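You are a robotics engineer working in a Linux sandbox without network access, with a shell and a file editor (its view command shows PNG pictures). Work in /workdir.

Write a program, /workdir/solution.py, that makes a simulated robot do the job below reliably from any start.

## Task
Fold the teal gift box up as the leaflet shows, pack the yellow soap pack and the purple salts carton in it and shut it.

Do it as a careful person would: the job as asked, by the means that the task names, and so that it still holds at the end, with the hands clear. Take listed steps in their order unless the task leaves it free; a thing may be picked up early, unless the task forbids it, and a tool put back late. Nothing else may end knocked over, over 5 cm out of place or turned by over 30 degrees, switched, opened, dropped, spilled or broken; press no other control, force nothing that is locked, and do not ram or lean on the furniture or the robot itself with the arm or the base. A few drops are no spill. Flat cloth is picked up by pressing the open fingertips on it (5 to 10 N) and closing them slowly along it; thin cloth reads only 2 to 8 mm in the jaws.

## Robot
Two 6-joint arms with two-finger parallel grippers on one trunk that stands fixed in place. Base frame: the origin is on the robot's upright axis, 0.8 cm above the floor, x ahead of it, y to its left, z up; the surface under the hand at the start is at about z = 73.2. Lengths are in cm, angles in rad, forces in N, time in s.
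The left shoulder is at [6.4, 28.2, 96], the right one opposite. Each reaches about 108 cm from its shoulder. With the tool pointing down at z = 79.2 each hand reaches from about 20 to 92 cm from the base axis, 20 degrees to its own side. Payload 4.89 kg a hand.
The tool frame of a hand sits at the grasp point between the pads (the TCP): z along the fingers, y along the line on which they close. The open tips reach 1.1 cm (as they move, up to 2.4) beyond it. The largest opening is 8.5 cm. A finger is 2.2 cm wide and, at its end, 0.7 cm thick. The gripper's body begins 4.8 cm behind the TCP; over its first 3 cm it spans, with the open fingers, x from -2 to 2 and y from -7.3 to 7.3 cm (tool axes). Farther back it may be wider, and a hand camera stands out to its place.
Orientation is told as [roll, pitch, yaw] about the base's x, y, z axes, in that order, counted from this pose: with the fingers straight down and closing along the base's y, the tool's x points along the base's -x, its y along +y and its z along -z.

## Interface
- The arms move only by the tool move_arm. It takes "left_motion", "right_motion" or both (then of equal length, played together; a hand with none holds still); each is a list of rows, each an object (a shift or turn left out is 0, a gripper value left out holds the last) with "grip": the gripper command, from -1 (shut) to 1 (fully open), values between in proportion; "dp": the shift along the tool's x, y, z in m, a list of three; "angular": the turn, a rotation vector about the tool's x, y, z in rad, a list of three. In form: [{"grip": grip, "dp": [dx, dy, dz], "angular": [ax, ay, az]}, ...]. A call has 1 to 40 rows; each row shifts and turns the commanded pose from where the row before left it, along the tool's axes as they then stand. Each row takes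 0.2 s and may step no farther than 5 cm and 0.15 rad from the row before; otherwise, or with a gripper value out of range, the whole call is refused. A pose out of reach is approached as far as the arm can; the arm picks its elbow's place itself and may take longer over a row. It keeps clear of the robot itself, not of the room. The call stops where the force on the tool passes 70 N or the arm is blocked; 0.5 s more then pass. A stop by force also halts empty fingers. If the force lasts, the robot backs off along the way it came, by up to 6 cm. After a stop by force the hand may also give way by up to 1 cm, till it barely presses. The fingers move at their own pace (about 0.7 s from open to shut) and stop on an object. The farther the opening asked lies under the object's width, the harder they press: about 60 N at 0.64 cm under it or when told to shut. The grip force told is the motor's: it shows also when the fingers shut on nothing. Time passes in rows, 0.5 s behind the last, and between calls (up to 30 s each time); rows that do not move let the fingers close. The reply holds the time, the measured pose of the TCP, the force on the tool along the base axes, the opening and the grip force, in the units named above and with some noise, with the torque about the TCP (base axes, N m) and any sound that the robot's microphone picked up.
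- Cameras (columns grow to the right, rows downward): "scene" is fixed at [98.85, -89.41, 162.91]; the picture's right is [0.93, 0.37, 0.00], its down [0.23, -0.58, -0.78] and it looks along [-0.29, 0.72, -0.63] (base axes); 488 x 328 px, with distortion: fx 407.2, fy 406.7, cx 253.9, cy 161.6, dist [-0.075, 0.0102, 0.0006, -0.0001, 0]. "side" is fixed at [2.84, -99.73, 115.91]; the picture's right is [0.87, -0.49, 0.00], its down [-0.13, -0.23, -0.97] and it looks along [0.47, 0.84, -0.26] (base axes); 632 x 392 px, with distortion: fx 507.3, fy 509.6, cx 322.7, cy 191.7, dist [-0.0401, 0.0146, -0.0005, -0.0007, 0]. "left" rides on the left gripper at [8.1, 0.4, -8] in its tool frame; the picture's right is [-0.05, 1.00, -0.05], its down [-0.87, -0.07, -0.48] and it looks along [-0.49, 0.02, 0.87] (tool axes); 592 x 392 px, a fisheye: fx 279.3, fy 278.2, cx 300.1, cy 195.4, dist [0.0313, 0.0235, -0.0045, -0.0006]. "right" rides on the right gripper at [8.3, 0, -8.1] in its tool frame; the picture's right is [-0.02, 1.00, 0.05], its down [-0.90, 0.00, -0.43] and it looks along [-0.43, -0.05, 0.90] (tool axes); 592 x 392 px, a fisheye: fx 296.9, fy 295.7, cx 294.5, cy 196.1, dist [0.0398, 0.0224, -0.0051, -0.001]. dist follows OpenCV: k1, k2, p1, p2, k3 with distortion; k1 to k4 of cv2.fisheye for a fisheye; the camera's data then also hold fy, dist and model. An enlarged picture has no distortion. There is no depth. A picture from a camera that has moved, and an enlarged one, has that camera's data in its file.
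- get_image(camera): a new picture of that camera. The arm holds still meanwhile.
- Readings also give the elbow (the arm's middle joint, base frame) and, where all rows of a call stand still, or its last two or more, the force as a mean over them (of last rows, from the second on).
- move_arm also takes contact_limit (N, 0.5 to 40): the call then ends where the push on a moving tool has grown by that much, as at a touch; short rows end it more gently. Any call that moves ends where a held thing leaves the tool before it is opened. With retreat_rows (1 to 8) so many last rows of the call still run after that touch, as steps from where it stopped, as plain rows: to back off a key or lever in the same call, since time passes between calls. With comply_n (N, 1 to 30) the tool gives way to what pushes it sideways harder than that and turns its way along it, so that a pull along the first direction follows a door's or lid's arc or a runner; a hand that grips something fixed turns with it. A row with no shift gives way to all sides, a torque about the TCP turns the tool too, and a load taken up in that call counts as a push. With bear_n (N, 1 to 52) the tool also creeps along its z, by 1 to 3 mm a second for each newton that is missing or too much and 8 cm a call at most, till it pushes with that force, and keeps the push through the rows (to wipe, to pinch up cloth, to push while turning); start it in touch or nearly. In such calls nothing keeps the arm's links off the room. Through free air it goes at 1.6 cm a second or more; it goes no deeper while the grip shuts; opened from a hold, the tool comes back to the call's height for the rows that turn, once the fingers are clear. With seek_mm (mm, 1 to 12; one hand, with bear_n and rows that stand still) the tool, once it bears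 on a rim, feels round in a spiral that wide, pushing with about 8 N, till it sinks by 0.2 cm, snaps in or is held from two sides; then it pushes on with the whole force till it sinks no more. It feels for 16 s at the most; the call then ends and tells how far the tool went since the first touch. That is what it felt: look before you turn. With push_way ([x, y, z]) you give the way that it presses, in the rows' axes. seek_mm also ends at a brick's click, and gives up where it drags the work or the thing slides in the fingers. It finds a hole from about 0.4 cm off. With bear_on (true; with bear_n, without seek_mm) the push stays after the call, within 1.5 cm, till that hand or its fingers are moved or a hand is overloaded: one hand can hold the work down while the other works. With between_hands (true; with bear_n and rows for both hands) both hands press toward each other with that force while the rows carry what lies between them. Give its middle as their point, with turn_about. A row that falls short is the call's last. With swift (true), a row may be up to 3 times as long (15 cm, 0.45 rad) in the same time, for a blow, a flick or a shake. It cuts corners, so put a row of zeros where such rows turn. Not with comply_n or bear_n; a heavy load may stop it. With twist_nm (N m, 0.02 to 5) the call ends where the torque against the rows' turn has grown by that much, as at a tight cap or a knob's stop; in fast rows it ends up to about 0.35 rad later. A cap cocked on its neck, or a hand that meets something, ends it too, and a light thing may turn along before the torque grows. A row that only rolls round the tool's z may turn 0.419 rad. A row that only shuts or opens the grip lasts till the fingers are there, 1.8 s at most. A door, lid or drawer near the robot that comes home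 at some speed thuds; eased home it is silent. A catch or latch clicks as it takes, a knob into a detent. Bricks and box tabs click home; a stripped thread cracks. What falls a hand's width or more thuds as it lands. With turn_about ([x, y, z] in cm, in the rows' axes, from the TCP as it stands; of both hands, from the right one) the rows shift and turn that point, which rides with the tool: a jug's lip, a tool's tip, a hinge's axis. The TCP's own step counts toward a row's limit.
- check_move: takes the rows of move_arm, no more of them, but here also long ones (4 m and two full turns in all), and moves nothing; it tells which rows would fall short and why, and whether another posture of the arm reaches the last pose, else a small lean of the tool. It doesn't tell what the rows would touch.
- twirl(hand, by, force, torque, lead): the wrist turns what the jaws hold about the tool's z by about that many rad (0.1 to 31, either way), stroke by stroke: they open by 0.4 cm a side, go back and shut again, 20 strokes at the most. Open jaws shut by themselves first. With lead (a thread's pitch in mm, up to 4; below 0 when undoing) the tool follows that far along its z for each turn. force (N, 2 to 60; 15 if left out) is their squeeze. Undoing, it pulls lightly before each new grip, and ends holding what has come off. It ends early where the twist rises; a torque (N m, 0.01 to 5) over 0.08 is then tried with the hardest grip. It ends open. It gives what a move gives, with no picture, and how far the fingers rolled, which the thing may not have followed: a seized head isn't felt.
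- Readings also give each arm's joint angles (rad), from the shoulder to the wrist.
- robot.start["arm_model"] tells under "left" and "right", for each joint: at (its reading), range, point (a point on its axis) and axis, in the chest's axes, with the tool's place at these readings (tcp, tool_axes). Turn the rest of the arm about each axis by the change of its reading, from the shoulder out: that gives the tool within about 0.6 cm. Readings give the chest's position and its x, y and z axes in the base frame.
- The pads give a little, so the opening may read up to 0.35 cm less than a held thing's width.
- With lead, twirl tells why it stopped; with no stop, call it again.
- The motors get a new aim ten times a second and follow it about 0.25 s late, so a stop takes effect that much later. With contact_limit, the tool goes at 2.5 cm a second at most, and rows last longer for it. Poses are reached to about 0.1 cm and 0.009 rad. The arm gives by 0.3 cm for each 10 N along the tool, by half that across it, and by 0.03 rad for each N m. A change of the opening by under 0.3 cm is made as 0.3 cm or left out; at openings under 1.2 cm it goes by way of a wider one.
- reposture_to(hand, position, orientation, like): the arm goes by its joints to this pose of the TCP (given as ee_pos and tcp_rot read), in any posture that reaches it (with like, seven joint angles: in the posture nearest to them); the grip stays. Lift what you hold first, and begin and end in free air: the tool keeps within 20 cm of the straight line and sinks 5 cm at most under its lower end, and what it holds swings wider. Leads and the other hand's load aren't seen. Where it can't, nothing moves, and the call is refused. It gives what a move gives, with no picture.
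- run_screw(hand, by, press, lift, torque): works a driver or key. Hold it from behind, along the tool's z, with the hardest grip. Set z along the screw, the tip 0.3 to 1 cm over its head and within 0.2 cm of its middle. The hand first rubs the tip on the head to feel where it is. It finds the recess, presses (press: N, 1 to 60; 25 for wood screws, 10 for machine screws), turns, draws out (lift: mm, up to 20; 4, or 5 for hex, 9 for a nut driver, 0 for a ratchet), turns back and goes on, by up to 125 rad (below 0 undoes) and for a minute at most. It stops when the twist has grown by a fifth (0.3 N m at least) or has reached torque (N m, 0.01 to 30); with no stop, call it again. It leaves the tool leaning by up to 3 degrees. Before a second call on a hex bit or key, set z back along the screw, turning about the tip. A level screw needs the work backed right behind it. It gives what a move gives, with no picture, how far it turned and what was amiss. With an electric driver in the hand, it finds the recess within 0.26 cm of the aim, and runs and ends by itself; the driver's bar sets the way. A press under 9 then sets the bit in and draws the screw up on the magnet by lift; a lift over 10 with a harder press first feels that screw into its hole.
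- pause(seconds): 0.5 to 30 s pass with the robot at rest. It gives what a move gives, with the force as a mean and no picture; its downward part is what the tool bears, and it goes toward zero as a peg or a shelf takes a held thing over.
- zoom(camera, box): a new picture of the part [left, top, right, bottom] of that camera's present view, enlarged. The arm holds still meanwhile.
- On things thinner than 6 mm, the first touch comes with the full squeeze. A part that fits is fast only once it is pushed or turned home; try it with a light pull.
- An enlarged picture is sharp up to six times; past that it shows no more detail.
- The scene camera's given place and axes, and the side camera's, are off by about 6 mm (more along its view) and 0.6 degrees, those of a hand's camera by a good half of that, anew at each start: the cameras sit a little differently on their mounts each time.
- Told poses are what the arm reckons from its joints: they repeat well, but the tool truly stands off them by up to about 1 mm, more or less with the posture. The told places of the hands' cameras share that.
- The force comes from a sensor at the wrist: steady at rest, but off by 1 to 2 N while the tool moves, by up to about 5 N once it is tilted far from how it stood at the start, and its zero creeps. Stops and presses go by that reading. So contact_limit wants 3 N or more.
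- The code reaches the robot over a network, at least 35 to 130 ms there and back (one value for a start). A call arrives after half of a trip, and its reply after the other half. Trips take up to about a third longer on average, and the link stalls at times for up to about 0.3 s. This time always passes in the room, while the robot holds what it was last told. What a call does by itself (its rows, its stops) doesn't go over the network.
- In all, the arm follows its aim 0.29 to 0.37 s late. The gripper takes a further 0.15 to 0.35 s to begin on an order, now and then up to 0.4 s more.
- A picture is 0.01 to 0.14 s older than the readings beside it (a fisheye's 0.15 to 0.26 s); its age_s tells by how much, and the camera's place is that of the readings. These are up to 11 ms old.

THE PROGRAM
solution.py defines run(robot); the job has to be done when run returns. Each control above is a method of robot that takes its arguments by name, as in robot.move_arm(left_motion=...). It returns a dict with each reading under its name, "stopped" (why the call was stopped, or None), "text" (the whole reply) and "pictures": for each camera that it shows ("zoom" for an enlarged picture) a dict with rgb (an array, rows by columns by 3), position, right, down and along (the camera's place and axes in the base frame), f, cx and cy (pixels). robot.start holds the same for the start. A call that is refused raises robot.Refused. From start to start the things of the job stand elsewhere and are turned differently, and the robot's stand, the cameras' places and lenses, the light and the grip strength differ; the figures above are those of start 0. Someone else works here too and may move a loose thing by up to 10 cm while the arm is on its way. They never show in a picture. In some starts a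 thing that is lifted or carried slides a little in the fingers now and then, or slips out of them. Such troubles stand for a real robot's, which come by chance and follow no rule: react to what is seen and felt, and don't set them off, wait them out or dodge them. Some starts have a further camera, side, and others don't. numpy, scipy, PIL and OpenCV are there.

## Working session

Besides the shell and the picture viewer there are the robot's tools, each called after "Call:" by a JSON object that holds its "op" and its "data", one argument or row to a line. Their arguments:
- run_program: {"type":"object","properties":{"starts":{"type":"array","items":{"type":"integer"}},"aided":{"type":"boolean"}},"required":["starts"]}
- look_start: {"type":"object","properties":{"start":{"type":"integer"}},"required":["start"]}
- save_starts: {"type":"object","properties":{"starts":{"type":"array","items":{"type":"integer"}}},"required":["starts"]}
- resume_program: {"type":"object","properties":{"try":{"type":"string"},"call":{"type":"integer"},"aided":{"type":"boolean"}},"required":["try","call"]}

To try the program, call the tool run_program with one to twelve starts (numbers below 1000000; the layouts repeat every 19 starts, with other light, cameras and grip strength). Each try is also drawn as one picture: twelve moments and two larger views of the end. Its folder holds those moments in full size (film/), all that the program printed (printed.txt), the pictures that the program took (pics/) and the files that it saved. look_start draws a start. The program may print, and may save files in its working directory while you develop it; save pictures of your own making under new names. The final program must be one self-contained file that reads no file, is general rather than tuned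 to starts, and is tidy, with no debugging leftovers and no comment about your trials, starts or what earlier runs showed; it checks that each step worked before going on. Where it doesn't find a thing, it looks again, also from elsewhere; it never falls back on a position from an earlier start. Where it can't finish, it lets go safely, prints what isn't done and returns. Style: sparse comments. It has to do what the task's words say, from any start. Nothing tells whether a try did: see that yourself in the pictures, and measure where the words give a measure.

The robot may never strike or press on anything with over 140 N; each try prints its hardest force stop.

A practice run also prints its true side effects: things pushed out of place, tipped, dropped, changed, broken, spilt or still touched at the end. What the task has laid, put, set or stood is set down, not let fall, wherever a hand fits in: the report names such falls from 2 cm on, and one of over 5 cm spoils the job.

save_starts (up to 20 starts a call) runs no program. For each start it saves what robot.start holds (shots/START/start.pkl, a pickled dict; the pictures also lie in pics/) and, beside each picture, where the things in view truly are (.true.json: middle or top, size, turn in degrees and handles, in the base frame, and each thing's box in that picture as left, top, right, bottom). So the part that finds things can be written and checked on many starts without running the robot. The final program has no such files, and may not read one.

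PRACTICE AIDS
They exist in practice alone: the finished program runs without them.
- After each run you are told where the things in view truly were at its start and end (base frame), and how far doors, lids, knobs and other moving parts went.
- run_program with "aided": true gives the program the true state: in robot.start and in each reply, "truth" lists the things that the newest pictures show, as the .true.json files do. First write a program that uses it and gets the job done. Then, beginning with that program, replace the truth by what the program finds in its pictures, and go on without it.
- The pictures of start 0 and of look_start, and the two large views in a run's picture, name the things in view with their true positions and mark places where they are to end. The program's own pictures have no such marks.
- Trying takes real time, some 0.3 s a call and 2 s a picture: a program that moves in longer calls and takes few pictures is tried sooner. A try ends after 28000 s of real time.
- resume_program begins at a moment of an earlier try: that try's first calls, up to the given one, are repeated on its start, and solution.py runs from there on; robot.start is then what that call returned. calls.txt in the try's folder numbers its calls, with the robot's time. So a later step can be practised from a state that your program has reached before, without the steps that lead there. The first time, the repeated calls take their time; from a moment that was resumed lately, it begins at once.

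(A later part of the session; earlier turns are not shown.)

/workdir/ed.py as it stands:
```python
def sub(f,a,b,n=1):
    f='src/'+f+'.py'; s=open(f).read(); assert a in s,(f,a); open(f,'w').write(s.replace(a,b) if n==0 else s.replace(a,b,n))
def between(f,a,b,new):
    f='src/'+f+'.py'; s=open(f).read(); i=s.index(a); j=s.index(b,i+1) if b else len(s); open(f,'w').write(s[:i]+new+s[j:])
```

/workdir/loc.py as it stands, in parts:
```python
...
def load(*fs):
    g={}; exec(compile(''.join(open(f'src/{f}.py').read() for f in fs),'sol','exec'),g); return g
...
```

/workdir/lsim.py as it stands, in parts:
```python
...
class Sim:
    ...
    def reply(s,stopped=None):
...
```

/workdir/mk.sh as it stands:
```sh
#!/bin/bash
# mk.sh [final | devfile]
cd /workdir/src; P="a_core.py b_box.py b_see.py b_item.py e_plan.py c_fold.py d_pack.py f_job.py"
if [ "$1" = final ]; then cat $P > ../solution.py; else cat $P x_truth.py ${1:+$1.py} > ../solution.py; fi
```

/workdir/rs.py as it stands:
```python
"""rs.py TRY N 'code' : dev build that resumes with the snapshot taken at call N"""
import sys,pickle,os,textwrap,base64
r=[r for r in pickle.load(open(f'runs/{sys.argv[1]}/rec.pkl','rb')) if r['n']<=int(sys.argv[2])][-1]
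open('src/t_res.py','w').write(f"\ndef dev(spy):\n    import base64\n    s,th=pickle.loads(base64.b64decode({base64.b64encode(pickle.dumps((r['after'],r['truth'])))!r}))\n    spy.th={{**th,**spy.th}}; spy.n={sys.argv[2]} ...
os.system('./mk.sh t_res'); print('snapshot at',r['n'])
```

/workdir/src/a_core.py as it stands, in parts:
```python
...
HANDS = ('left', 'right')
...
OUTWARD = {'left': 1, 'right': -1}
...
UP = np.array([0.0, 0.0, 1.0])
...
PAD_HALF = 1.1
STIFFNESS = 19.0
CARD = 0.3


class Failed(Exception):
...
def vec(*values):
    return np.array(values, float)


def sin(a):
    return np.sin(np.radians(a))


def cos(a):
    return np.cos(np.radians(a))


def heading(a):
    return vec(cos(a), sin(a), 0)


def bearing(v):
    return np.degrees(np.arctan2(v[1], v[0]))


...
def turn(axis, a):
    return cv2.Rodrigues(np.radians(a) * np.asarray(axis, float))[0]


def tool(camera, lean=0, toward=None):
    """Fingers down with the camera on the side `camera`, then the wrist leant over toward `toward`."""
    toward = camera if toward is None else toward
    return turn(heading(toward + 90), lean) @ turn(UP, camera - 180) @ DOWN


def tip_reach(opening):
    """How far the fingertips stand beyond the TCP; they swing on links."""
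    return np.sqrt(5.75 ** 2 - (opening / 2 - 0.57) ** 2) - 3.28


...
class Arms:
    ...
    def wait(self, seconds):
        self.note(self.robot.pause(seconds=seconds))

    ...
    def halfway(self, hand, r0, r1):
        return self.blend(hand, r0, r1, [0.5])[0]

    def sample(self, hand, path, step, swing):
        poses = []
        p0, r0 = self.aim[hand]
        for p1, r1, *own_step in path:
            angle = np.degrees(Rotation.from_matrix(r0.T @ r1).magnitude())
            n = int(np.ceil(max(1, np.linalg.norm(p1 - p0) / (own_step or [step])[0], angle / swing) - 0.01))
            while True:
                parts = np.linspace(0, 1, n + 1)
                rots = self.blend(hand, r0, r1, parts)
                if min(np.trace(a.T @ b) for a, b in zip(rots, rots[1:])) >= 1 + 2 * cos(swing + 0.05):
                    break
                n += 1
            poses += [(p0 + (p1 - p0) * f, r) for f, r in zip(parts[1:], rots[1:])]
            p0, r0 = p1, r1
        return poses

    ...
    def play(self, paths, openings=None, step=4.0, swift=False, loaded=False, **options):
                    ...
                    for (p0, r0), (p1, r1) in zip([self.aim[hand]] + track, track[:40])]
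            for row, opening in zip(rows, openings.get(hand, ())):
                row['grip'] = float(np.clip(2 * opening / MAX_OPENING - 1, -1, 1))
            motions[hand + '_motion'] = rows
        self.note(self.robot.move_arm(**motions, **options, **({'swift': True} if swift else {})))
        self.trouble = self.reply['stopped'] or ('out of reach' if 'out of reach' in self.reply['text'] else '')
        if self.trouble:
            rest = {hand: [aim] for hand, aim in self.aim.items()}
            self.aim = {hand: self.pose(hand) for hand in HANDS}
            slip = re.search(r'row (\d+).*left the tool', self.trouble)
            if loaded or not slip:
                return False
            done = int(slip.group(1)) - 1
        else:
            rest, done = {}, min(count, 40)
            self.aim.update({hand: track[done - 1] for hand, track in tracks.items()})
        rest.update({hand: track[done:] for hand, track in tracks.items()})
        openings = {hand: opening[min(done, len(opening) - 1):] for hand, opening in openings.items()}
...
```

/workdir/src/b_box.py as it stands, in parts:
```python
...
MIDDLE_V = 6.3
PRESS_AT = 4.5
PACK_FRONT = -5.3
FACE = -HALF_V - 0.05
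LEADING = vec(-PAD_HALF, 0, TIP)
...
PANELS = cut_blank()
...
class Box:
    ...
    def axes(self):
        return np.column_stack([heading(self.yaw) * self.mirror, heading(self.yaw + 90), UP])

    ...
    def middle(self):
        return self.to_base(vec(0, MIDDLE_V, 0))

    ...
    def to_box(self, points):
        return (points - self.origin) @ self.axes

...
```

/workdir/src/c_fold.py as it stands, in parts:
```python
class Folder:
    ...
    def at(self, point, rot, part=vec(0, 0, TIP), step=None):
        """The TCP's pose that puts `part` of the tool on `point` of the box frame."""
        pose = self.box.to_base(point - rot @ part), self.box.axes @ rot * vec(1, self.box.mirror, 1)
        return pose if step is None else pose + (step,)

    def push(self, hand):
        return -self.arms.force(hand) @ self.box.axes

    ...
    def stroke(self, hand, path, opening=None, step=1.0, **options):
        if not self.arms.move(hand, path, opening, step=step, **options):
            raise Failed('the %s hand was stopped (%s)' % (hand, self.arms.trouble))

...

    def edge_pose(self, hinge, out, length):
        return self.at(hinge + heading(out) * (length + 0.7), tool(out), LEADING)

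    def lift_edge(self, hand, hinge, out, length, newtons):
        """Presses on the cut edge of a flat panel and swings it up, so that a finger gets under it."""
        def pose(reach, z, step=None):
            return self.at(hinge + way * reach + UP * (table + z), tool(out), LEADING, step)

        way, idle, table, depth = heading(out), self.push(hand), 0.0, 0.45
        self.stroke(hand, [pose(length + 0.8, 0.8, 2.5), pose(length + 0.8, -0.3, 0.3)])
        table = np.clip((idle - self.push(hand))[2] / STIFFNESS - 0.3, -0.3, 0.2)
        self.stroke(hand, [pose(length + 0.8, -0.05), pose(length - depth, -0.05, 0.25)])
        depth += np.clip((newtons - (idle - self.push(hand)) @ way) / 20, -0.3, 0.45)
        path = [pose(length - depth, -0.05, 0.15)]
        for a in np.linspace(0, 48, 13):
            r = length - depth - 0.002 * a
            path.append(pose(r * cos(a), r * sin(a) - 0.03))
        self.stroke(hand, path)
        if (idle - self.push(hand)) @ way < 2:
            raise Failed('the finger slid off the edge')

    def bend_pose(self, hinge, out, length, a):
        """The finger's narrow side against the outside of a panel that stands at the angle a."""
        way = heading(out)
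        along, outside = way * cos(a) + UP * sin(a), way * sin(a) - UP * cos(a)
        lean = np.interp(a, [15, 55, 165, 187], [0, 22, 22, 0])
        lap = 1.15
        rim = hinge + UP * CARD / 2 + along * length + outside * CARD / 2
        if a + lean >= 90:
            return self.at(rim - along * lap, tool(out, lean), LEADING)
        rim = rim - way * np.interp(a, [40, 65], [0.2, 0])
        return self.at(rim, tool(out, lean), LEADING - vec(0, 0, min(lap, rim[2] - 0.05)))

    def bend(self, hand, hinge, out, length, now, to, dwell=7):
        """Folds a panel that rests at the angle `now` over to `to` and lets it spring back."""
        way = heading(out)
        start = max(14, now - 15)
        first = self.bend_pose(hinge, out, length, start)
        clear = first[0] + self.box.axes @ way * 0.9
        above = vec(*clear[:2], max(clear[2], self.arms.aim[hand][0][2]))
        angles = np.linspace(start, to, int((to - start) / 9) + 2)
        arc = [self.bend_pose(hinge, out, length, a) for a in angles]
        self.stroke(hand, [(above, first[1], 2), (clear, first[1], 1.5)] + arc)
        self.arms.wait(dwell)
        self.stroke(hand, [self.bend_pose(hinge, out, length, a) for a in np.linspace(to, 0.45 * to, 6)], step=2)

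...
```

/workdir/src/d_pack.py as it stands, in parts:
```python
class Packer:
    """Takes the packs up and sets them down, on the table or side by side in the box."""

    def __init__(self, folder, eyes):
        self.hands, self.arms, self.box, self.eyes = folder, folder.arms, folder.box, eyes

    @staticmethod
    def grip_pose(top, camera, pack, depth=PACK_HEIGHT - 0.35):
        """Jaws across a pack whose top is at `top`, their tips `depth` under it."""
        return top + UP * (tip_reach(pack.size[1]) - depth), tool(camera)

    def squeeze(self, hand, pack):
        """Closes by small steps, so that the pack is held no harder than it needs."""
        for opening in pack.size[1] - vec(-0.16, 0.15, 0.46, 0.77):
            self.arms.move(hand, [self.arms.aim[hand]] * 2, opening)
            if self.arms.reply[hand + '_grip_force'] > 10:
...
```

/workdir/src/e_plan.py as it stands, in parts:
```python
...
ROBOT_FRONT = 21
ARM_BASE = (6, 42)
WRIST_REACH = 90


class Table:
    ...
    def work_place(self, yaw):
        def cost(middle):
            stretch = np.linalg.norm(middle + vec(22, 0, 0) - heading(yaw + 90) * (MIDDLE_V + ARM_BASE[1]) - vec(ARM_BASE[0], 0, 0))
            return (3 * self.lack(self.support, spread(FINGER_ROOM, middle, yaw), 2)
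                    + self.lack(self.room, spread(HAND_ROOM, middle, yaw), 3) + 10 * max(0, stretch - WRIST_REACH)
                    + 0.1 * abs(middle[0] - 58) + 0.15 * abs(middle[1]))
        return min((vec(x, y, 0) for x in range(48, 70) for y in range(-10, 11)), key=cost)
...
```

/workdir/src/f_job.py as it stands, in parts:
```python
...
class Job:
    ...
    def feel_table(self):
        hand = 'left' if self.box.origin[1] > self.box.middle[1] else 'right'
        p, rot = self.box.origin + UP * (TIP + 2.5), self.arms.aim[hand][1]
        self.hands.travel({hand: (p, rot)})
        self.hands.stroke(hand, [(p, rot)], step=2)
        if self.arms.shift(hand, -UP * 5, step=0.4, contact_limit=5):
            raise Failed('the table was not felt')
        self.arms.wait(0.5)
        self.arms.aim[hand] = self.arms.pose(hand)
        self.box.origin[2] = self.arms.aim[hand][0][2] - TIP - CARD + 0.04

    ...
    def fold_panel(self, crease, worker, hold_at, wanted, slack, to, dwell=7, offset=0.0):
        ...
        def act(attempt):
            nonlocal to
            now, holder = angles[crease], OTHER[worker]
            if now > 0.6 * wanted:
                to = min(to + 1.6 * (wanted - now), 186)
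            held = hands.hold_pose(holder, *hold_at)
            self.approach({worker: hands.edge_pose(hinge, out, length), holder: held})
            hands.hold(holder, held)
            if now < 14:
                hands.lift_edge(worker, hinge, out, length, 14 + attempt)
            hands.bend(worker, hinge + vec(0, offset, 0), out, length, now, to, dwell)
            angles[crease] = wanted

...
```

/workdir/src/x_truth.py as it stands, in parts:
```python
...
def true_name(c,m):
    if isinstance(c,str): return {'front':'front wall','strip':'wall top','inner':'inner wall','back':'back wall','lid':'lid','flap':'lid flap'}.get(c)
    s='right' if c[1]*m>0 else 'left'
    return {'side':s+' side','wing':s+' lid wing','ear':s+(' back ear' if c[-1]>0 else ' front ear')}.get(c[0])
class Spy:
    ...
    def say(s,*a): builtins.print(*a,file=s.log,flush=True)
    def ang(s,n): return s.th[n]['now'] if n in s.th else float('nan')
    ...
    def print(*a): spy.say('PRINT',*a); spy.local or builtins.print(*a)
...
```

```bash
cd /workdir && grep -nE "^(3[5-9]|4[0-9]|5[0-9]|6[0-9]|7[0-9]|8[0-9]|9[0-2]) |PRINT" runs/037_start10/log.txt | sed -E 's/!! stops so far: [0-9]+, the hardest at [0-9]+ N//' | grep -vE "(travel|take) t=[0-9]+ *$" | cut -c1-260 | head -36; python3 -c "
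import pickle
s=pickle.load(open('shots/0/start.pkl','rb'))
for j in s['arm_model']['left']['joints'] if 'joints' in s['arm_model']['left'] else s['arm_model']['left'].items(): print(j)
"; grep -n "def ik" -A28 lsim.py
```

```text
16:40 hold t=55 rF=-6,-2,27
17:41 lift_edge t=57 lF=-1,0,9
18:42 lift_edge t=59 lF=-10,5,4
19:43 lift_edge t=63 box=49.3,17.8,157
20:PRINT fold a side up: the finger slid off the edge
21:44 let_go t=65
22:45 let_go t=68 box=49.3,17.7,157
24:53 hold t=79 box=49.3,17.8,157 rF=-6,-2,27
25:54 lift_edge t=81 lF=-1,1,9
26:55 lift_edge t=83 lF=-11,4,3
27:56 lift_edge t=86 Rs=1 box=49.5,17.7,157
28:PRINT fold a side up: the finger slid off the edge
29:57 let_go t=88
30:58 let_go t=91
32:66 hold t=102 rF=-6,-1,26
33:67 lift_edge t=105  | stopped in row 7 (left hand): the force on the tool passed its limit at 80 N (the readings are from after the stop); the commanded pose is now the measured one STOP
34:PRINT fold a side up: the left hand was stopped (stopped in row 7 (left hand): the force on the tool passed its limit at 80 N (the readings are from after the stop); the commanded pose is now the measured one)
35:68 let_go t=107 
36:69 let_go t=110 
42:77 hold t=121 rF=-7,-2,32 
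43:78 lift_edge t=123  | stopped in row 7 (left hand): the force on the tool passed its limit at 70 N (the readings are from after the stop); the commanded pose is now the measured one STOP
44:PRINT fold a side up: the left hand was stopped (stopped in row 7 (left hand): the force on the tool passed its limit at 70 N (the readings are from after the stop); the commanded pose is now the measured one)
45:79 let_go t=126 
46:80 let_go t=128 
52:88 hold t=139 rF=-7,-2,29 
53:89 lift_edge t=141 lF=-3,1,11 
54:90 lift_edge t=143 Rs=0 lF=-8,3,1 
55:91 lift_edge t=147 Rs=42 box=49.9,17.6,158 lF=-19,10,14 
56:92 bend t=153 Rs=149 Rfe=-33 Rbe=-32 lF=-12,6,25 
79:PRINT fold a side up: the finger slid off the edge
152:PRINT fold a wing up: the finger slid off the edge
276:PRINT The box is folded, packed and shut.
('at', [-0.02915, -0.04189, 0.0, 1.98043, 1.93958, 1.5701, -0.03019])
('range', [[-2.96706, 2.96706], [-1.65806, 1.95477], [0.0, 0.0], [0.03491, 2.86234], [-1.15192, 4.76475], [-2.96706, 2.96706], [-3.05433, 3.05433]])
('point', [[6.0, 42.0, 0.0], [6.4, 28.21, 0.0], [6.4, 28.21, 0.0], [4.24, 41.25, 42.46], [40.81, 42.32, 28.37], [41.18, 29.62, 28.37], [51.18, 29.91, 18.38]])
('axis', [[0.0, 0.0, -1.0], [-0.0292, 0.9996, 0.0], [0.0, 0.0, 0.0], [-0.0292, 0.9996, 0.0], [0.0292, -0.9996, 0.0], [0.9996, 0.0292, 0.0011], [-0.0011, 0.0006, 1.0]])
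('slides', [False, False, False, False, False, False, False])
('tcp', [51.2, 29.9, 4.18])
('tool_axes', [[-1.0, 0.0009, -0.0011], [0.0009, 1.0, -0.0006], [0.0011, -0.0006, -1.0]])
28:def ik(h,p,R,q):
29-    rg=np.array(AM[h]['range'])
30-    for it in range(25):
31-        t,Q,P,X=fk(h,q); e=np.r_[(p-t)/30,Rot.from_matrix(R@Q.T).as_rotvec()]
32-        if np.abs(e).max()<1e-3: break
33-        J=np.vstack([np.cross(X,t-P).T/30,X.T]); q=np.clip(q+J.T@np.linalg.solve(J@J.T+1e-4*np.eye(6),e),rg[:,0],rg[:,1])
34-    return q,np.abs(e).max(),P,X
35-def ext(w): return 1.1+np.sqrt(5.75**2-(w/2-.57)**2)-4.4
36-class Refused(Exception): pass
37-class Sim:
38-    Refused=Refused
39-    def __init__(s,box=(58,-6,0),z=74.4,items=((60,42,20),(60,-42,60)),muf=0.8,mut=0.35,muc=0.8,K=0.625,tau=0.0135,angles=None,strong={},verbose=True):
40-        s.z=z; s.K=K; s.warp=1; s.verbose=verbose; meshes=''; s.frames=[]; s.n=0
41-        def geom(n,poly):
42-            nonlocal meshes; k=n.replace(' ','_'); meshes+=f'<mesh name="{k}" vertex="{S([(x,y,zz) for x,y in poly for zz in(-.15,.15)])}"/>'
43-            return f'<geom name="{n}" type="mesh" mesh="{k}" density="170" friction="{muc}" rgba=".2 .6 .6 1" contype="1" conaffinity="7"/>'
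44-        def kids(par): return ''.join(f'<body name="{n}"><joint name="{n}" pos="{S(list(v[1])+[0])}" axis="{v[2][0]} {v[2][1]} 0" armature="2e-5" damping="{0.0006*v[4]}"/>{geom(n,v[3])}{kids(n)}</body>' for n,v in PAN.items() if v[0]==par)
45-        w=f'<body name="box" pos="{S([box[0],box[1],z+.15])}" euler="0 0 {box[2]}"><joint type="free" armature="0.0005"/>{geom("base",rc(7.15,-7.65,7.65))}{kids(None)}</body>'
46-        s.items={'yellow soap pack':(9.1,5.8,2.0),'purple salts carton':(10,5,1.9)}
47-        for (n,sz),it,col in zip(s.items.items(),items,('.8 .7 .1','.4 .2 .6')):
48-            w+=f'<body name="{n}" pos="{S([it[0],it[1],z+sz[2]/2])}" euler="0 0 {it[2]}"><freejoint/><geom name="{n}" type="box" size="{S(np.array(sz)/2)}" mass=".1" friction="{muc}" rgba="{col} 1" contype="1" conaffinity="7"/></body>'
49-        meshes+=f'<mesh name="fol" vertex="{S([(x*k,y,zz) for k in(-1,1) for x,y,zz in((.7,.6,.4),(.7,1.05,.4),(.7,1.25,0),(1.35,.1,-3.2),(1.35,1.4,-2.7),(1.35,2.9,-3.5),(1.35,3.0,-4.4),(1.35,.3,-4))])}"/>'
50-        act=eq=''
51-        for h,ct in(('left',2),('right',4)):
52-            c=f'contype="{ct}" conaffinity="0" rgba=".25 .25 .28 1" priority="1" friction="{muf}"'; f=''
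53-            for k,e in(('a',0),('b',180)):
54-                f+=f'<body name="{h}{k}" euler="0 0 {e}" gravcomp="1"><joint name="{h}{k}" type="slide" axis="0 1 0" armature="0.5" damping="120"/><geom name="{h}_pad{k}" type="box" pos="{S([0,.36,-.775])}" size="{S([1.1,.36,1.875])}" mass=".02" {c} condim="4"/><geom name="{h}_fol{k}" type="mesh" mesh="fol" mass=".02" {c}/></body>'
55-                f+=f'<geom name="{h}_cpl{k}" type="box" pos="0 .01 0" euler="1 0 0" size="{S([1.35,.6,2.9])}" mass=".01" {c}/><geom name="{h}_spr{k}" type="box" pos="0 .01 0" euler="1 0 0" size="{S([1.8,.6,2.2])}" mass=".01" {c}/>'
56-                act+=f'<position name="{h}{k}" joint="{h}{k}" kp="19000" forcerange="-55 55"/>'
```

View /workdir/runs/037_start10/film/04_118s.png

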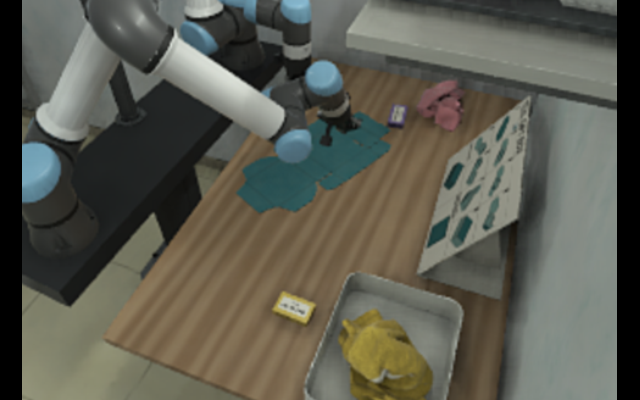

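```bash
cd /workdir
cat > /tmp/walk.py <<'E'
def resync():
    arms.wait(0.5)
    for h in HANDS: arms.aim[h]=arms.pose(h)
def walk(hand,crease,N=11,w=3.0,skew=8,h=0.55,trace=True,top=48):
    _,hinge,out,outline=PANELS[crease]; length=np.max((outline-hinge[:2])@heading(out)[:2]); name=true_name(crease,job.box.mirror)
    way,side=heading(out),heading(out+90); half=w/2+0.7
    def pose(reach,z,finger,yaw,roll,step=None):
        rot=turn(UP,yaw)@turn(way,roll)@tool(out)
        part=vec(-PAD_HALF,finger*half*np.sign(rot[:,1]@side),tip_reach(w))
        return hands.at(hinge+way*reach+side*finger*half+UP*(table+z),rot,part,step)
    def show(tag):
        p,r=arms.pose(hand); o=[]
        for f in(1,-1):
            c=job.box.to_box(p+r@vec(-PAD_HALF,f*half*np.sign(r[:,1]@job.box.axes@side),tip_reach(w)))-hinge; o.append('%.2f/%.2f'%(c@way,c[2]-table))
        a=spy.ang(name); F=idle-hands.push(hand)
        spy.say(tag,*o,'rim %.2f/%.2f a=%.1f'%(length*cos(a)+.15*sin(a),length*sin(a),a),'F %.1f %.1f %.1f'%(F@way,F@side,F[2]),'box %.2f %.2f'%tuple(spy.th['teal gift box']['centre'][:2]))
    def go(path,tag,**k):
        if trace:
            for q in path: hands.stroke(hand,[q],**k); show(tag)
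        else: hands.stroke(hand,path,**k); show(tag)
    idle,table,depth=hands.push(hand),0.0,0.45
    hands.stroke(hand,[pose(length+0.8,0.8,1,skew,0,2.5),pose(length+0.8,-0.3,1,skew,0,0.3)],w)
    table=np.clip((idle-hands.push(hand))[2]/STIFFNESS-0.3,-0.3,0.5); show('table %.2f'%table)
    go([pose(length+0.8,-0.05,1,skew,0),pose(length-depth,-0.05,1,skew,0,0.25)],'pre')
    depth+=np.clip((N-(idle-hands.push(hand))@way)/25,-0.3,0.45)
    r=length-depth; roll=np.degrees(h/(2*half)); a0=np.degrees(h/length)
    path=[pose(r,-0.05,1,skew,0,0.15)]+[pose(r,h*f,1,skew,roll*f) for f in(.33,.66,1)]
    path+=[pose(r,h,1,y,roll) for y in(skew/2,0)]+[pose(r,0,-1,-3,roll)]
    for a in np.linspace(a0,top,int((top-a0)/4)+1)[1:]: path.append(pose(r*cos(a),r*sin(a)-h,-1,-3,roll))
    go(path,'lift')
spy.quiet=True
E
python3 rs.py 037_start19 68 "$(cat /tmp/walk.py)
resync()
held=hands.hold_pose(hands.front,-2.6,0)
hands.travel({hands.back:hands.edge_pose(vec(HALF_U,0,0),0,5.32),hands.front:held}); resync()
hands.hold(hands.front,held)
walk(hands.back,('side',1),N=11)
"; sed -n 64,72p runs/037_start19/calls.txt
```

```text
snapshot at 68
64 127.3 s move_arm
65 130.7 s move_arm
66 131.8 s pause
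67 132.0 s get_image
68 132.1 s get_image
69 136.2 s move_arm
70 137.3 s pause
71 137.4 s get_image
72 139.8 s move_arm
```

Call:
{"op": "resume_program", "data": {
  "try": "037_start19",
  "call": 68,
  "aided": true
}}

```text
start 19: the program ran to its end; ended at 162 s after 24 calls; force stops 0; side effects: gift is still touched; gift left side is still touched; picture: runs/039_start19/film.png
truly, at the start (base frame, cm): teal gift box middle [67.9, 8.7, 73.4], turned 107.0 degrees; yellow soap pack middle [70.0, -27.1, 74.2], turned -119.0 degrees; teal gift box inside top [67.7, 8.7, 73.5], turned 107.0 degrees; purple salts carton middle [58.9, 42.5, 74.2], turned -157.0 degrees; teal gift box left lid wing middle [51.0, -5.7, 73.4], turned to 0.0 degrees (shut 90.0, open 0.0); teal gift box left back ear middle [61.0, -3.7, 73.4], turned to 0.0 degrees (shut 90.0, open 0.0); teal gift box lid middle [48.7, 2.7, 73.4], turned to 0.0 degrees (shut 90.0, open 0.0); teal gift box back wall middle [58.0, 5.6, 73.4], turned to -0.0 degrees (shut 90.0, open 0.0); teal gift box lid flap middle [39.8, -0.1, 73.4], turned to 0.0 degrees (shut 90.0, open 0.0); teal gift box left side middle [70.8, -0.6, 73.4], turned to -0.0 degrees (shut 90.0, open 0.0); teal gift box right lid wing middle [45.8, 10.9, 73.4], turned to 0.0 degrees (shut 90.0, open 0.0); teal gift box right side middle [64.9, 18.1, 73.4], turned to -0.0 degrees (shut 90.0, open 0.0); teal gift box right back ear middle [55.2, 15.0, 73.4], turned to 0.0 degrees (shut 90.0, open 0.0); teal gift box right front ear middle [74.7, 21.1, 73.4], turned to -0.0 degrees (shut 90.0, open 0.0); teal gift box left front ear middle [80.6, 2.4, 73.4], turned to -0.0 degrees (shut 90.0, open 0.0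); teal gift box front wall middle [77.7, 11.8, 73.4], turned to -0.0 degrees (shut 90.0, open 0.0)
truly, at the end (base frame, cm): teal gift box middle [53.3, 6.3, 73.4], turned 180.0 degrees; yellow soap pack middle [70.0, -27.1, 74.2], turned -119.0 degrees; teal gift box inside top [53.3, 6.1, 73.5], turned 180.0 degrees; purple salts carton middle [58.9, 42.5, 74.2], turned -157.0 degrees; teal gift box right side middle [46.1, 6.3, 76.0], turned to 89.7 degrees (shut 90.0, open 0.0); teal gift box left side middle [62.2, 6.2, 75.4], turned to 48.4 degrees (shut 90.0, open 0.0); teal gift box front wall middle [53.3, 16.6, 73.4], turned to 0.2 degrees (shut 90.0, open 0.0); teal gift box left front ear middle [62.2, 16.5, 75.4], turned to 0.3 degrees (shut 90.0, open 0.0); teal gift box right front ear middle [44.4, 15.9, 76.0], turned to -37.2 degrees (shut 90.0, open 0.0); teal gift box back wall middle [53.3, -4.1, 73.4], turned to 0.0 degrees (shut 90.0, open 0.0); teal gift box left back ear middle [62.2, -4.0, 75.4], turned to 0.0 degrees (shut 90.0, open 0.0); teal gift box right back ear middle [44.3, -3.4, 76.0], turned to -37.2 degrees (shut 90.0, open 0.0); teal gift box wall top middle [53.3, 19.6, 73.4], turned to 0.0 degrees (shut 90.0, open 0.0); teal gift box inner wall middle [53.3, 22.5, 73.4], turned to -0.0 degrees (shut 90.0, open 0.0); teal gift box lid middle [53.2, -13.9, 73.4], turned to -0.0 degrees (shut 90.0, open 0.0); teal gift box right lid wing middle [44.5, -14.2, 73.4], turned to 0.0 degrees (shut 90.0, open 0.0)
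truly, parts that move: teal gift box left lid wing turns from 90 (shut) to 0 (open) degrees: 0 at the start, 0 to 0 on the way, 0 at the end; teal gift box left back ear turns from 90 (shut) to 0 (open) degrees: 0 at the start, 0 to 0 on the way, 0 at the end; teal gift box lid turns from 90 (shut) to 0 (open) degrees: 0 at the start, 0 to 0 on the way, -0 at the end; teal gift box back wall turns from 90 (shut) to 0 (open) degrees: -0 at the start, -0 to -0 on the way, 0 at the end; teal gift box lid flap turns from 90 (shut) to 0 (open) degrees: 0 at the start, 0 to 0 on the way, 0 at the end; teal gift box left side turns from 90 (shut) to 0 (open) degrees: -0 at the start, -0 to 48.4 on the way, 48.4 at the end; teal gift box right lid wing turns from 90 (shut) to 0 (open) degrees: 0 at the start, 0 to 0 on the way, 0 at the end; teal gift box right side turns from 90 (shut) to 0 (open) degrees: -0 at the start, -0 to 89.7 on the way, 89.7 at the end
```

```bash
cd /workdir && cat runs/039_start19/log.txt | cut -c1-120
```

```text
table 0.08 6.05/-0.00 6.68/-0.01 rim 5.32/0.00 a=0.0 F -3.0 0.0 7.2 box 53.30 6.30
pre 6.07/0.01 6.69/-0.00 rim 5.32/0.00 a=0.0 F -0.5 -0.6 1.9 box 53.30 6.30
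pre 5.30/0.04 5.90/0.04 rim 5.32/0.06 a=0.6 F 12.9 -1.0 -0.3 box 53.30 6.30
lift 5.29/0.08 5.89/0.08 rim 5.32/0.10 a=1.1 F 11.1 -1.5 -0.3 box 53.30 6.30
lift 5.30/0.29 5.88/0.11 rim 5.32/0.30 a=3.2 F 10.2 -0.5 -0.8 box 53.30 6.30
lift 5.28/0.41 5.87/0.06 rim 5.32/0.42 a=4.5 F 11.1 -0.5 -0.8 box 53.30 6.30
lift 5.24/0.63 5.83/0.08 rim 5.30/0.61 a=6.6 F 9.2 0.2 -1.6 box 53.30 6.30
lift 5.28/0.64 5.57/0.10 rim 5.30/0.63 a=6.8 F 11.3 -1.0 -0.9 box 53.30 6.30
lift 5.32/0.68 5.34/0.12 rim 5.30/0.62 a=6.7 F 12.4 -0.7 -1.1 box 53.30 6.30
lift 5.48/0.63 5.28/0.07 rim 5.30/0.59 a=6.4 F 12.4 0.2 -0.5 box 53.30 6.30
lift 5.45/0.94 5.26/0.39 rim 5.27/0.91 a=9.8 F 13.0 0.2 -1.5 box 53.30 6.30
lift 5.41/1.23 5.22/0.68 rim 5.22/1.20 a=13.0 F 13.3 0.2 -1.6 box 53.30 6.30
lift 5.33/1.62 5.13/1.06 rim 5.12/1.59 a=17.4 F 13.8 -0.1 -0.9 box 53.30 6.30
lift 5.14/2.05 4.95/1.50 rim 4.97/2.04 a=22.6 F 12.9 0.6 -0.1 box 53.30 6.30
lift 5.00/2.43 4.80/1.87 rim 4.81/2.41 a=26.9 F 11.8 1.1 0.8 box 53.30 6.30
lift 4.81/2.76 4.61/2.21 rim 4.63/2.76 a=31.2 F 11.7 0.1 1.5 box 53.30 6.30
lift 4.60/3.11 4.40/2.56 rim 4.42/3.09 a=35.5 F 12.0 0.1 2.9 box 53.30 6.30
lift 4.37/3.41 4.17/2.86 rim 4.19/3.40 a=39.7 F 10.5 -0.3 2.8 box 53.30 6.30
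lift 4.09/3.71 3.89/3.15 rim 3.91/3.72 a=44.3 F 9.3 -0.2 2.4 box 53.30 6.30
lift 3.83/3.91 3.62/3.37 rim 3.64/3.98 a=48.4 F 9.2 -0.0 3.5 box 53.30 6.30
```

```bash
cd /workdir && python3 rs.py 037_start10 66 "
spy.quiet=True
hinge,out,length=vec(-HALF_U,0,0),180,5.32
def pose(z): return hands.at(hinge+heading(out)*(length+.8)+UP*z,tool(out),LEADING)
spy.say('start',arms.pose('left')[0],arms.pose('right')[0],pose(0)[0],arms.reply['left_joint angles'],arms.reply['right_joint angles'])
for z in (6,4,3,2,1.4,0.8,0.5,0.25,0,-0.3):
    ok=arms.move('left',[pose(z)],step=0.4); spy.say(z,ok,arms.pose('left')[0],arms.force('left'),arms.reply['left_torque'],arms.force('right'),'gap %.1f'%arms.gap({h:[arms.aim[h]] for h in HANDS}))
arms.move('left',[pose(8)],step=2)
ok=arms.move('left',[pose(.8)+(2.5,),pose(-.3)+(.3,)]); spy.say(ok,arms.pose('left')[0],arms.force('left'),arms.trouble)
arms.robot.get_image(camera='scene')
"
```

```text
snapshot at 62
```

Call:
{"op": "resume_program", "data": {
  "try": "037_start10",
  "call": 66,
  "aided": true
}}

```text
start 10: the program ran to its end; ended at 119 s after 13 calls; force stops 0; side effects: gift is still touched; picture: runs/040_start10/film.png
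truly, at the start (base frame, cm): teal gift box middle [49.2, 17.8, 73.6], turned 157.0 degrees; yellow soap pack middle [57.4, -26.8, 74.4], turned 168.0 degrees; teal gift box inside top [49.1, 17.6, 73.8], turned 157.0 degrees; purple salts carton middle [62.8, 39.1, 74.4], turned 98.0 degrees; teal gift box left lid wing middle [49.2, -4.5, 73.6], turned to 0.0 degrees (shut 90.0, open 0.0); teal gift box left back ear middle [54.2, 4.5, 73.6], turned to 0.0 degrees (shut 90.0, open 0.0); teal gift box lid middle [41.3, -0.8, 73.6], turned to 0.0 degrees (shut 90.0, open 0.0); teal gift box inner wall middle [55.5, 32.8, 73.6], turned to 0.0 degrees (shut 90.0, open 0.0); teal gift box lid flap middle [37.7, -9.3, 73.6], turned to 0.0 degrees (shut 90.0, open 0.0); teal gift box wall top middle [54.3, 30.0, 73.6], turned to -0.0 degrees (shut 90.0, open 0.0); teal gift box right front ear middle [44.1, 31.0, 73.6], turned to -0.0 degrees (shut 90.0, open 0.0); teal gift box front wall middle [53.2, 27.3, 73.6], turned to -0.0 degrees (shut 90.0, open 0.0); teal gift box back wall middle [45.1, 8.3, 73.6], turned to -0.0 degrees (shut 90.0, open 0.0); teal gift box left side middle [58.2, 14.0, 73.6], turned to -0.0 degrees (shut 90.0, open 0.0); teal gift box left front ear middle [62.2, 23.4, 73.6], turned to -0.0 degrees (shut 90.0, open 0.0); towel middle [74.9, 49.9, 76.1], its own corners [[76.0, 40.7, 73.8], [81.1, 49.7, 73.8], [79.6, 61.4, 73.8], [70.0, 41.8, 76.8]], 20% lying open
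truly, at the end (base frame, cm): teal gift box middle [49.5, 17.7, 73.6], turned 157.0 degrees; yellow soap pack middle [62.5, -35.4, 74.4], turned -180.0 degrees; teal gift box inside top [49.5, 17.6, 73.8], turned 157.0 degrees; purple salts carton middle [62.8, 39.1, 74.4], turned 98.0 degrees; teal gift box right side middle [40.5, 21.5, 73.7], turned to 0.9 degrees (shut 90.0, open 0.0); teal gift box left side middle [58.6, 14.0, 73.7], turned to 0.0 degrees (shut 90.0, open 0.0); teal gift box back wall middle [45.6, 8.2, 73.7], turned to 0.0 degrees (shut 90.0, open 0.0); teal gift box right back ear middle [36.6, 12.0, 73.7], turned to 0.0 degrees (shut 90.0, open 0.0); teal gift box right front ear middle [44.4, 31.0, 73.7], turned to 0.0 degrees (shut 90.0, open 0.0); teal gift box front wall middle [53.5, 27.3, 73.7], turned to 0.0 degrees (shut 90.0, open 0.0); teal gift box left back ear middle [54.7, 4.5, 73.7], turned to 0.0 degrees (shut 90.0, open 0.0); teal gift box left front ear middle [62.5, 23.4, 73.7], turned to 0.0 degrees (shut 90.0, open 0.0); teal gift box wall top middle [54.7, 30.0, 73.7], turned to -0.0 degrees (shut 90.0, open 0.0); teal gift box inner wall middle [55.8, 32.8, 73.7], turned to -0.0 degrees (shut 90.0, open 0.0); teal gift box lid middle [41.8, -0.9, 73.7], turned to -0.0 degrees (shut 90.0, open 0.0); teal gift box left lid wing middle [49.8, -4.5, 73.7], turned to 0.0 degrees (shut 90.0, open 0.0)
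truly, parts that move: teal gift box left lid wing turns from 90 (shut) to 0 (open) degrees: 0 at the start, 0 to 0 on the way, 0 at the end; teal gift box left back ear turns from 90 (shut) to 0 (open) degrees: 0 at the start, 0 to 0 on the way, 0 at the end; teal gift box lid turns from 90 (shut) to 0 (open) degrees: 0 at the start, 0 to 0 on the way, -0 at the end; teal gift box inner wall turns from 90 (shut) to 0 (open) degrees: 0 at the start, 0 to 0 on the way, -0 at the end; teal gift box lid flap turns from 90 (shut) to 0 (open) degrees: 0 at the start, 0 to 0 on the way, 0 at the end; teal gift box wall top turns from 90 (shut) to 0 (open) degrees: -0 at the start, -0 to -0 on the way, -0 at the end; teal gift box right front ear turns from 90 (shut) to 0 (open) degrees: -0 at the start, -0 to -0 on the way, 0 at the end; teal gift box front wall turns from 90 (shut) to 0 (open) degrees: -0 at the start, -0 to -0 on the way, 0 at the end
```

```bash
cd /workdir && cat runs/040_start10/log.txt | cut -c1-220
```

```text
start [36.33 23.17 83.95] [53.27 15.8  76.35] [36.27 23.18 75.93] [0.168, -0.04, 0.0, 2.498, 2.459, 1.567, -0.229] [0.56, 0.812, 0.0, 1.676, 2.793, 1.127, -0.941]
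6 True [36.26 23.12 81.96] [0.4 0.4 0.5] [-0.07, 0.04, 0.0] [-5.8 -1.2 25.6] gap 10.8
4 True [36.26 23.14 79.87] [ 0.2 -0.2  0.8] [0.03, 0.01, 0.01] [-5.6 -1.2 25.5] gap 9.7
3 True [36.31 23.15 78.92] [0.  0.  0.5] [-0.01, 0.0, 0.0] [-5.7 -1.  25.6] gap 9.3
2 True [36.29 23.13 77.91] [-0.3  0.   0.6] [-0.02, -0.05, 0.0] [-5.6 -1.  25.8] gap 8.8
1.4 True [36.3  23.17 77.33] [-0.2 -0.2  0.4] [0.04, -0.04, 0.0] [-5.5 -1.  25.3] gap 8.6
0.8 True [36.33 23.19 76.72] [-0.2 -0.2  0.6] [0.03, -0.04, 0.0] [-5.1 -1.  25.2] gap 8.4
0.5 True [36.27 23.16 76.41] [-0.4  0.4  0.8] [-0.06, -0.07, 0.0] [-5.3 -1.  25.3] gap 8.3
0.25 True [36.33 23.22 76.13] [ 0.2 -0.1  0.2] [0.0, 0.02, 0.0] [-5.1 -1.1 25.8] gap 8.3
0 True [36.24 23.16 75.89] [-0.1 -0.3  0.7] [0.04, -0.04, 0.0] [-5.1 -0.9 25.9] gap 8.2
-0.3 True [36.24 23.16 75.88] [-3.  -0.2  9.1] [-0.02, 0.04, -0.02] [-4.7 -0.4 25.3] gap 8.1
True [36.28 23.15 75.89] [-1.6  1.1 11. ] 
```

```bash
cd /workdir && cat > /tmp/e.py <<'E'
from ed import *
between('c_fold','    def edge_pose(','    def bend_pose(','''    def edge_pose(self, hinge, out, reach, z=0.0, finger=1, roll=0):
        """The slightly open jaws placed by one finger's outer corner, and turned so that this finger leads."""
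        rot, across = turn(UP, 1.5 + 4 * finger) @ turn(heading(out), roll) @ tool(out), finger * (STRIDE / 2 + 0.7)
        point = hinge + heading(out) * reach + heading(out + 90) * across + UP * z
        return self.at(point, rot, vec(-PAD_HALF, -across, tip_reach(STRIDE)))

    def lift_edge(self, hand, hinge, out, length, newtons):
        """Swings a flat panel up by its cut edge.

        One finger presses on the edge and raises it a little by friction. The other one stays on the table
        meanwhile, so it gets behind the edge with some overlap, and takes over.
        """
        def pose(reach, z, *stance):
            return self.edge_pose(hinge, out, reach, table + z, *stance)

        way, idle, table, lap = heading(out), self.push(hand), 0.0, 0.55
        self.stroke(hand, [pose(length + 0.8, 1.2) + (2.5,), pose(length + 0.8, 0.4), pose(length + 0.8, -0.3) + (0.15,)], STRIDE)
        table, reach = np.clip((idle - self.push(hand))[2] / STIFFNESS - 0.36, -0.35, 0.4), length - 0.45
        self.stroke(hand, [pose(length + 0.8, 0), pose(reach, 0) + (0.25,)])
        reach -= np.clip((newtons - (idle - self.push(hand)) @ way) / 22, -0.3, 0.45)
        roll = np.degrees(lap / (STRIDE + 1.4))
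        path = [pose(reach, 0) + (0.15,), pose(reach, lap, 1, roll) + (0.2,), pose(reach, 0, -1, roll) + (0.06,)]
        self.stroke(hand, path + [pose(reach * cos(a), reach * sin(a) - lap, -1, roll) for a in np.linspace(10, 49, 10)])
        if (idle - self.push(hand)) @ (way + UP) < 4:
            raise Failed('the finger slid off the edge')

''')
sub('c_fold',"(clear, first[1], 1.5)] + arc)","(clear, first[1], 1.5)] + arc, 0)")
sub('c_fold',"        self.stroke(hand, path)\n        self.arms.wait(3)","        self.stroke(hand, path, 0)\n        self.arms.wait(3)")
sub('b_box',"PRESS_AT = 4.5\n","PRESS_AT = 4.5\nSTRIDE = 2.0\n")
sub('f_job',"14 + attempt","12 + attempt",0)
sub('a_core',"CARD = 0.3\n","ARM_BASE = (6, 42)\nCARD = 0.3\n")
sub('e_plan',"ARM_BASE = (6, 42)\n","")
sub('a_core','''    @staticmethod
    def split(''','''    def settle(self):
        """Lets the free hands come to rest, and corrects the small drift of the tracked poses."""
        self.wait(0.5)
        for hand, (p0, r0) in self.aim.items():
            p1, r1 = self.pose(hand)
            self.aim[hand] = (p0 + p1) / 2, self.halfway(hand, r0, r1)

    @staticmethod
    def split(''')
sub('a_core','''    def sample(self''','''    def within_roll(self, hand, p, rot):
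        """The pose, turned back about the tool's z by as much as it is beyond the end of the last joint."""
        arm = (p - 24 * rot[:, 2])[:2] - vec(1, OUTWARD[hand]) * ARM_BASE
        roll = self.split(hand, rot)[1] - bearing(arm) - OUTWARD[hand] * np.degrees(np.arcsin(min(1, 13.4 / np.linalg.norm(arm))))
        return p, rot @ turn(UP, roll - np.clip(roll, -174, 174))

    def sample(self''')
sub('a_core','''        for p1, r1, *own_step in path:
''','''        for p1, r1, *own_step in path:
            p1, r1 = self.within_roll(hand, p1, r1)
''')
sub('a_core',"self.aim = {hand: self.pose(hand) for hand in HANDS}\n            slip","self.aim.update({hand: self.pose(hand) for hand in (HANDS if self.reply['stopped'] else tracks)})\n            slip")
sub('b_see',"self.arms.wait(0.5)","self.arms.settle()")
sub('e_plan',"+ 0.1 * abs(middle[0] - 58) + 0.15 * abs(middle[1]))","+ 0.1 * abs(middle[0] - 58) + 0.03 * (middle[1] + 2 * cos(yaw)) ** 2)")
E
cp /tmp/e.py e1.py; python3 e1.py; ./mk.sh; cat loc2.py | head -40; cat vt.py | head -30; grep -n "work_place" -r *.py old/*.py | grep -v "^solution" | head
```

```text
"""offline run of the job with the vision replaced by the model's true state: loc2.py layout steps [simargs]"""
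import sys,lsim,pickle,json,glob,numpy as np
def make(n,**kw):
    g={}; exec(compile(''.join(open(f'src/{f}.py').read() for f in 'a_core b_box b_see b_item e_plan c_fold d_pack f_job x_truth'.split()),'sol','exec'),g)
    th={}
    for m in(n,n+19):
        for f in glob.glob(f'shots/{m}/pics/*.true.json'):
            for t in json.load(open(f))['things']: th[t['name']]=t
    B=th['teal gift box']; st=[pickle.load(open(f'shots/{m}/start.pkl','rb')) for m in(n,n+19)]
    s=lsim.Sim(**dict(dict(box=(*B['centre'][:2],B['yaw']),z=B['foot_top_z'][0],items=[(*th[k]['centre'][:2],th[k]['yaw']) for k in('yellow soap pack','purple salts carton')]),**kw))
    V=[g['View'](p,np.zeros(6)) for x in st for p in x['pictures'].values()]
    T=lambda:{t['name'].replace('teal gift box ',''):t for t in s.reply()['truth']}
    class Blind:
        vote=outside=np.zeros((2,2)); eye=np.zeros(3); project=staticmethod(lambda p:p[...,:2])
    class Eyes:
        def __init__(e,arms): e.arms=arms; e.mounts={h:np.zeros(6) for h in('left','right')}; e.first=[Blind]*3
        def take(e,*c): e.arms.wait(.5); return [Blind]*len(c)
    def crease(b,v,c,a=None): b.angles[c]=T()[g['true_name'](c,b.mirror)]['now']
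    def fit(b,v,creases=(),**k):
        t=T()['teal gift box']; b.origin[:2]=t['centre'][:2]; b.yaw+=g['wrap'](t['yaw']-b.yaw); [crease(b,v,c) for c in creases]; return 1
    def packs(v,z):
        t=T(); return {m:g['Pack'](m,np.r_[t[k]['centre'][:2],z],t[k]['yaw'],np.array(t[k]['size'][:2])) for m,k in((g['SOAP'],'yellow soap pack'),(g['SALTS'],'purple salts carton'))}
    bt=g['bare_table']; g.update(Eyes=Eyes,fit_box=fit,search_box=fit,search_folds=lambda b,v,cs,a:[crease(b,v,c) for c in cs],search_ear=crease,find_packs=packs,bare_table=lambda b,p,v:bt(b,p,V))
    return g,s
if __name__=='__main__':
    g,s=make(int(sys.argv[1]),**eval(sys.argv[3] if len(sys.argv)>3 else '{}'))
    def dev(spy):
        job=g['Job'](spy)
        for st in sys.argv[2].split(','): getattr(job,st)(); s.snap()
    g['dev']=dev
    try: g['run'](s)
    finally: s.snap(); s.save(cols=min(5,len(s.frames)))
import pickle,json,glob,time,sys
import numpy as np
np.set_printoptions(precision=2,suppress=True,linewidth=200)
import os
PARTS=[p for p in('a_core','b_box','b_see','b_item','c_fold','d_pack','e_plan','f_job') if os.path.exists(f'/workdir/src/{p}.py')]
for f in PARTS: exec(compile(open(f'/workdir/src/{f}.py').read(),f'src/{f}.py','exec'))
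from PIL import Image
def pic(f):
    c=json.load(open(f.replace('.png','.json')))
    for k in('position','right','down','along'): c[k]=np.array(c[k])
    c['rgb']=np.array(Image.open(f).convert('RGB')); return c
def truth(n):
    th={}
    for f in glob.glob(f'shots/{n}/pics/*.true.json'):
        for t in json.load(open(f))['things']: th[t['name'].replace('teal gift box ','')]=t
    return th
def sheet(ims,cols,f='pics/m.png',scale=1):
    ims=[np.dstack([i]*3) if i.ndim==2 else i for i in ims]; H=max(i.shape[0] for i in ims); W=max(i.shape[1] for i in ims)
    ims=[np.pad(i.clip(0,255).astype(np.uint8),((0,H-i.shape[0]),(0,W-i.shape[1]),(0,0))) for i in ims]; ims+=[ims[0]*0]*(-len(ims)%cols)
    M=np.vstack([np.hstack(ims[i:i+cols]) for i in range(0,len(ims),cols)])
    Image.fromarray(cv2.resize(M,None,fx=scale,fy=scale,interpolation=cv2.INTER_AREA)).save(f)
def true_box(things):
    """least squares over all flat pivots"""
    P={'left lid wing':(-6.71,20.1),'right lid wing':(6.71,20.1),'lid':(0,12.98),'lid flap':(0,27.28),'back wall':(0,7.65),'front wall':(0,-7.65),'wall top':(0,-12.96),'inner wall':(0,-13.63),'left side':(-7.15,0),'right side':(7.15,0)}
    a,b=[],[]
    for t in things:
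        n=t['name'].replace('teal gift box ','')
        if n in P and 'pivot' in t: a.append(P[n]); b.append(t['pivot'][:2])
        if n=='teal gift box': a.append((0,0)); b.append(t['centre'][:2])
    a=np.array(a)@[1,1j]; b=np.array(b)@[1,1j]; r=np.sum((b-b.mean())*np.conj(a-a.mean())); r/=abs(r); o=b.mean()-r*a.mean()
```

```bash
cd /workdir && python3 - <<'E'
from ed import *
sub('c_fold',"pose(reach, 0, -1, roll) + (0.06,)]","pose(reach - 0.1, 0, -1, roll) + (0.08,)]")
E
./mk.sh; (time timeout 560 python3 loc2.py 6 survey,fold_sides "dict(K=0.7,muf=0.5)") 2>&1 | cut -c1-170 | grep -vE "travel|take" | tail -42
```

```text
6 feel_table t=9
7 feel_table t=10 rF=-0,0,12 STOP
8 feel_table t=11 rF=-0,0,12
  == survey n=10 err [0. 0.] 0.0
13 pick t=18 w=8.0/0
14 pick t=20 w=8.0/0
15 squeeze t=21 w=5.96/0
16 squeeze t=22 w=5.8/14 yellow soap pack/L_pad 28
Traceback (most recent call last):
  File "/workdir/loc2.py", line 31, in <module>
    try: g['run'](s)
         ~~~~~~~~^^^
  File "sol", line 1380, in run
  File "/workdir/loc2.py", line 29, in dev
    for st in sys.argv[2].split(','): getattr(job,st)(); s.snap()
                                      ~~~~~~~~~~~~~~~^^
  File "sol", line 1196, in fold_sides
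  File "sol", line 1135, in make_room
  File "sol", line 997, in persist
  File "sol", line 1128, in act
  File "sol", line 932, in set_aside
  File "sol", line 914, in pick
  File "sol", line 1378, in overhang
  File "sol", line 896, in overhang
  File "sol", line 895, in <genexpr>
  File "sol", line 488, in read_label
AttributeError: type object 'Blind' has no attribute 'rgb'

real	0m8.581s
user	0m7.893s
sys	0m0.278s
```

```bash
cd /workdir && sed -i "s/    return g,s$/    g['Packer'].overhang=lambda *a:np.zeros(3)\n    return g,s/" loc2.py && (time timeout 560 python3 loc2.py 6 survey,fold_sides,fold_ears,fold_front,fold_lid_edges "dict(K=0.7,muf=0.5)") 2>&1 | cut -c1-150 | grep -E "lift_edge|PRINT|rror|line|reach|real" | tail -32
```

```text
28 lift_edge t=39 rF=-0,-0,17 w=2.0/0 table/R_pad 19
29 lift_edge t=41 rF=-1,-11,3 w=2.0/0 table/R_pad 7, L side/R_pad 12
30 lift_edge t=45 Ls=51 box=77.5,10.2,84 rF=-1,-5,2 w=2.0/0 table/R_pad 8, L side/R_pad 14
49 lift_edge t=89 lF=0,-0,5 w=2.0/0 table/L_pad 7
50 lift_edge t=90 lF=11,0,1 w=2.0/0 table/L_pad 1, R side/L_pad 12
51 lift_edge t=94 Rs=51 box=63.9,0.7,-0 lF=4,-0,2 w=2.0/0 table/L_pad 4, R side/L_pad 13
83 lift_edge t=197 rF=-0,-0,17 w=2.0/0 table/R_pad 19
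84 lift_edge t=199 box=63.7,0.7,-0 rF=0,-10,3 w=2.0/0 table/R_pad 12, inner wall/R_pad 11
85 lift_edge t=203 F=1 T=42 I=8 box=63.7,0.8,-0 rF=0,-4,2 w=2.0/0 table/R_pad 5, inner wall/R_pad 15
106 lift_edge t=249 lF=0,0,5 w=2.0/0 L front ear/wall top 6, R front ear/wall top 6, table/L_pad 7
107 lift_edge t=251 lF=10,0,1 w=2.0/0 L front ear/wall top 6, R front ear/wall top 6, table/L_pad 8, R lid wing/L_pad 12
108 lift_edge t=255 Rw=53 box=63.3,0.6,-0 lF=3,-0,1 w=2.0/0 L front ear/wall top 7, R front ear/wall top 7, R lid wing/L_pad 15, table/L_pad 4, L side
118 lift_edge t=281 lF=0,-0,5 w=2.0/0 L front ear/wall top 7, R side/wall top 1, R front ear/wall top 6, table/L_pad 7
119 lift_edge t=282 lF=-4,0,1 w=2.0/0 L front ear/wall top 7, R side/wall top 1, R front ear/wall top 6, table/L_pad 8, L lid wing/L_pad 6 GAP(3.4, 'L
120 lift_edge t=287 Lfe=90 Rfe=90 Lw=49 Rw=105 box=63.6,0.8,-1 lF=-5,1,2 w=2.0/0 L front ear/wall top 7, R side/wall top 1, inner wall/R side 1, R fro
130 lift_edge t=312 lF=-0,-0,5 w=2.0/0 L side/wall top 1, L front ear/wall top 6, R front ear/wall top 6, table/L_pad 7
131 lift_edge t=314 Lfe=91 Rfe=91 T=89 box=63.5,0.8,-1 lF=0,11,1 w=2.0/0 L side/wall top 1, inner wall/L side 1, L front ear/wall top 6, R front ear/w
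132 lift_edge t=318 T=90 fl=53 box=63.5,0.7,-1 w=2.0/0 table/L_pad 3, L side/wall top 1, inner wall/L side 1, L front ear/wall top 6, R front ear/wall
PRINT fold a flap up: the finger slid off the edge
real	1m18.025s
```

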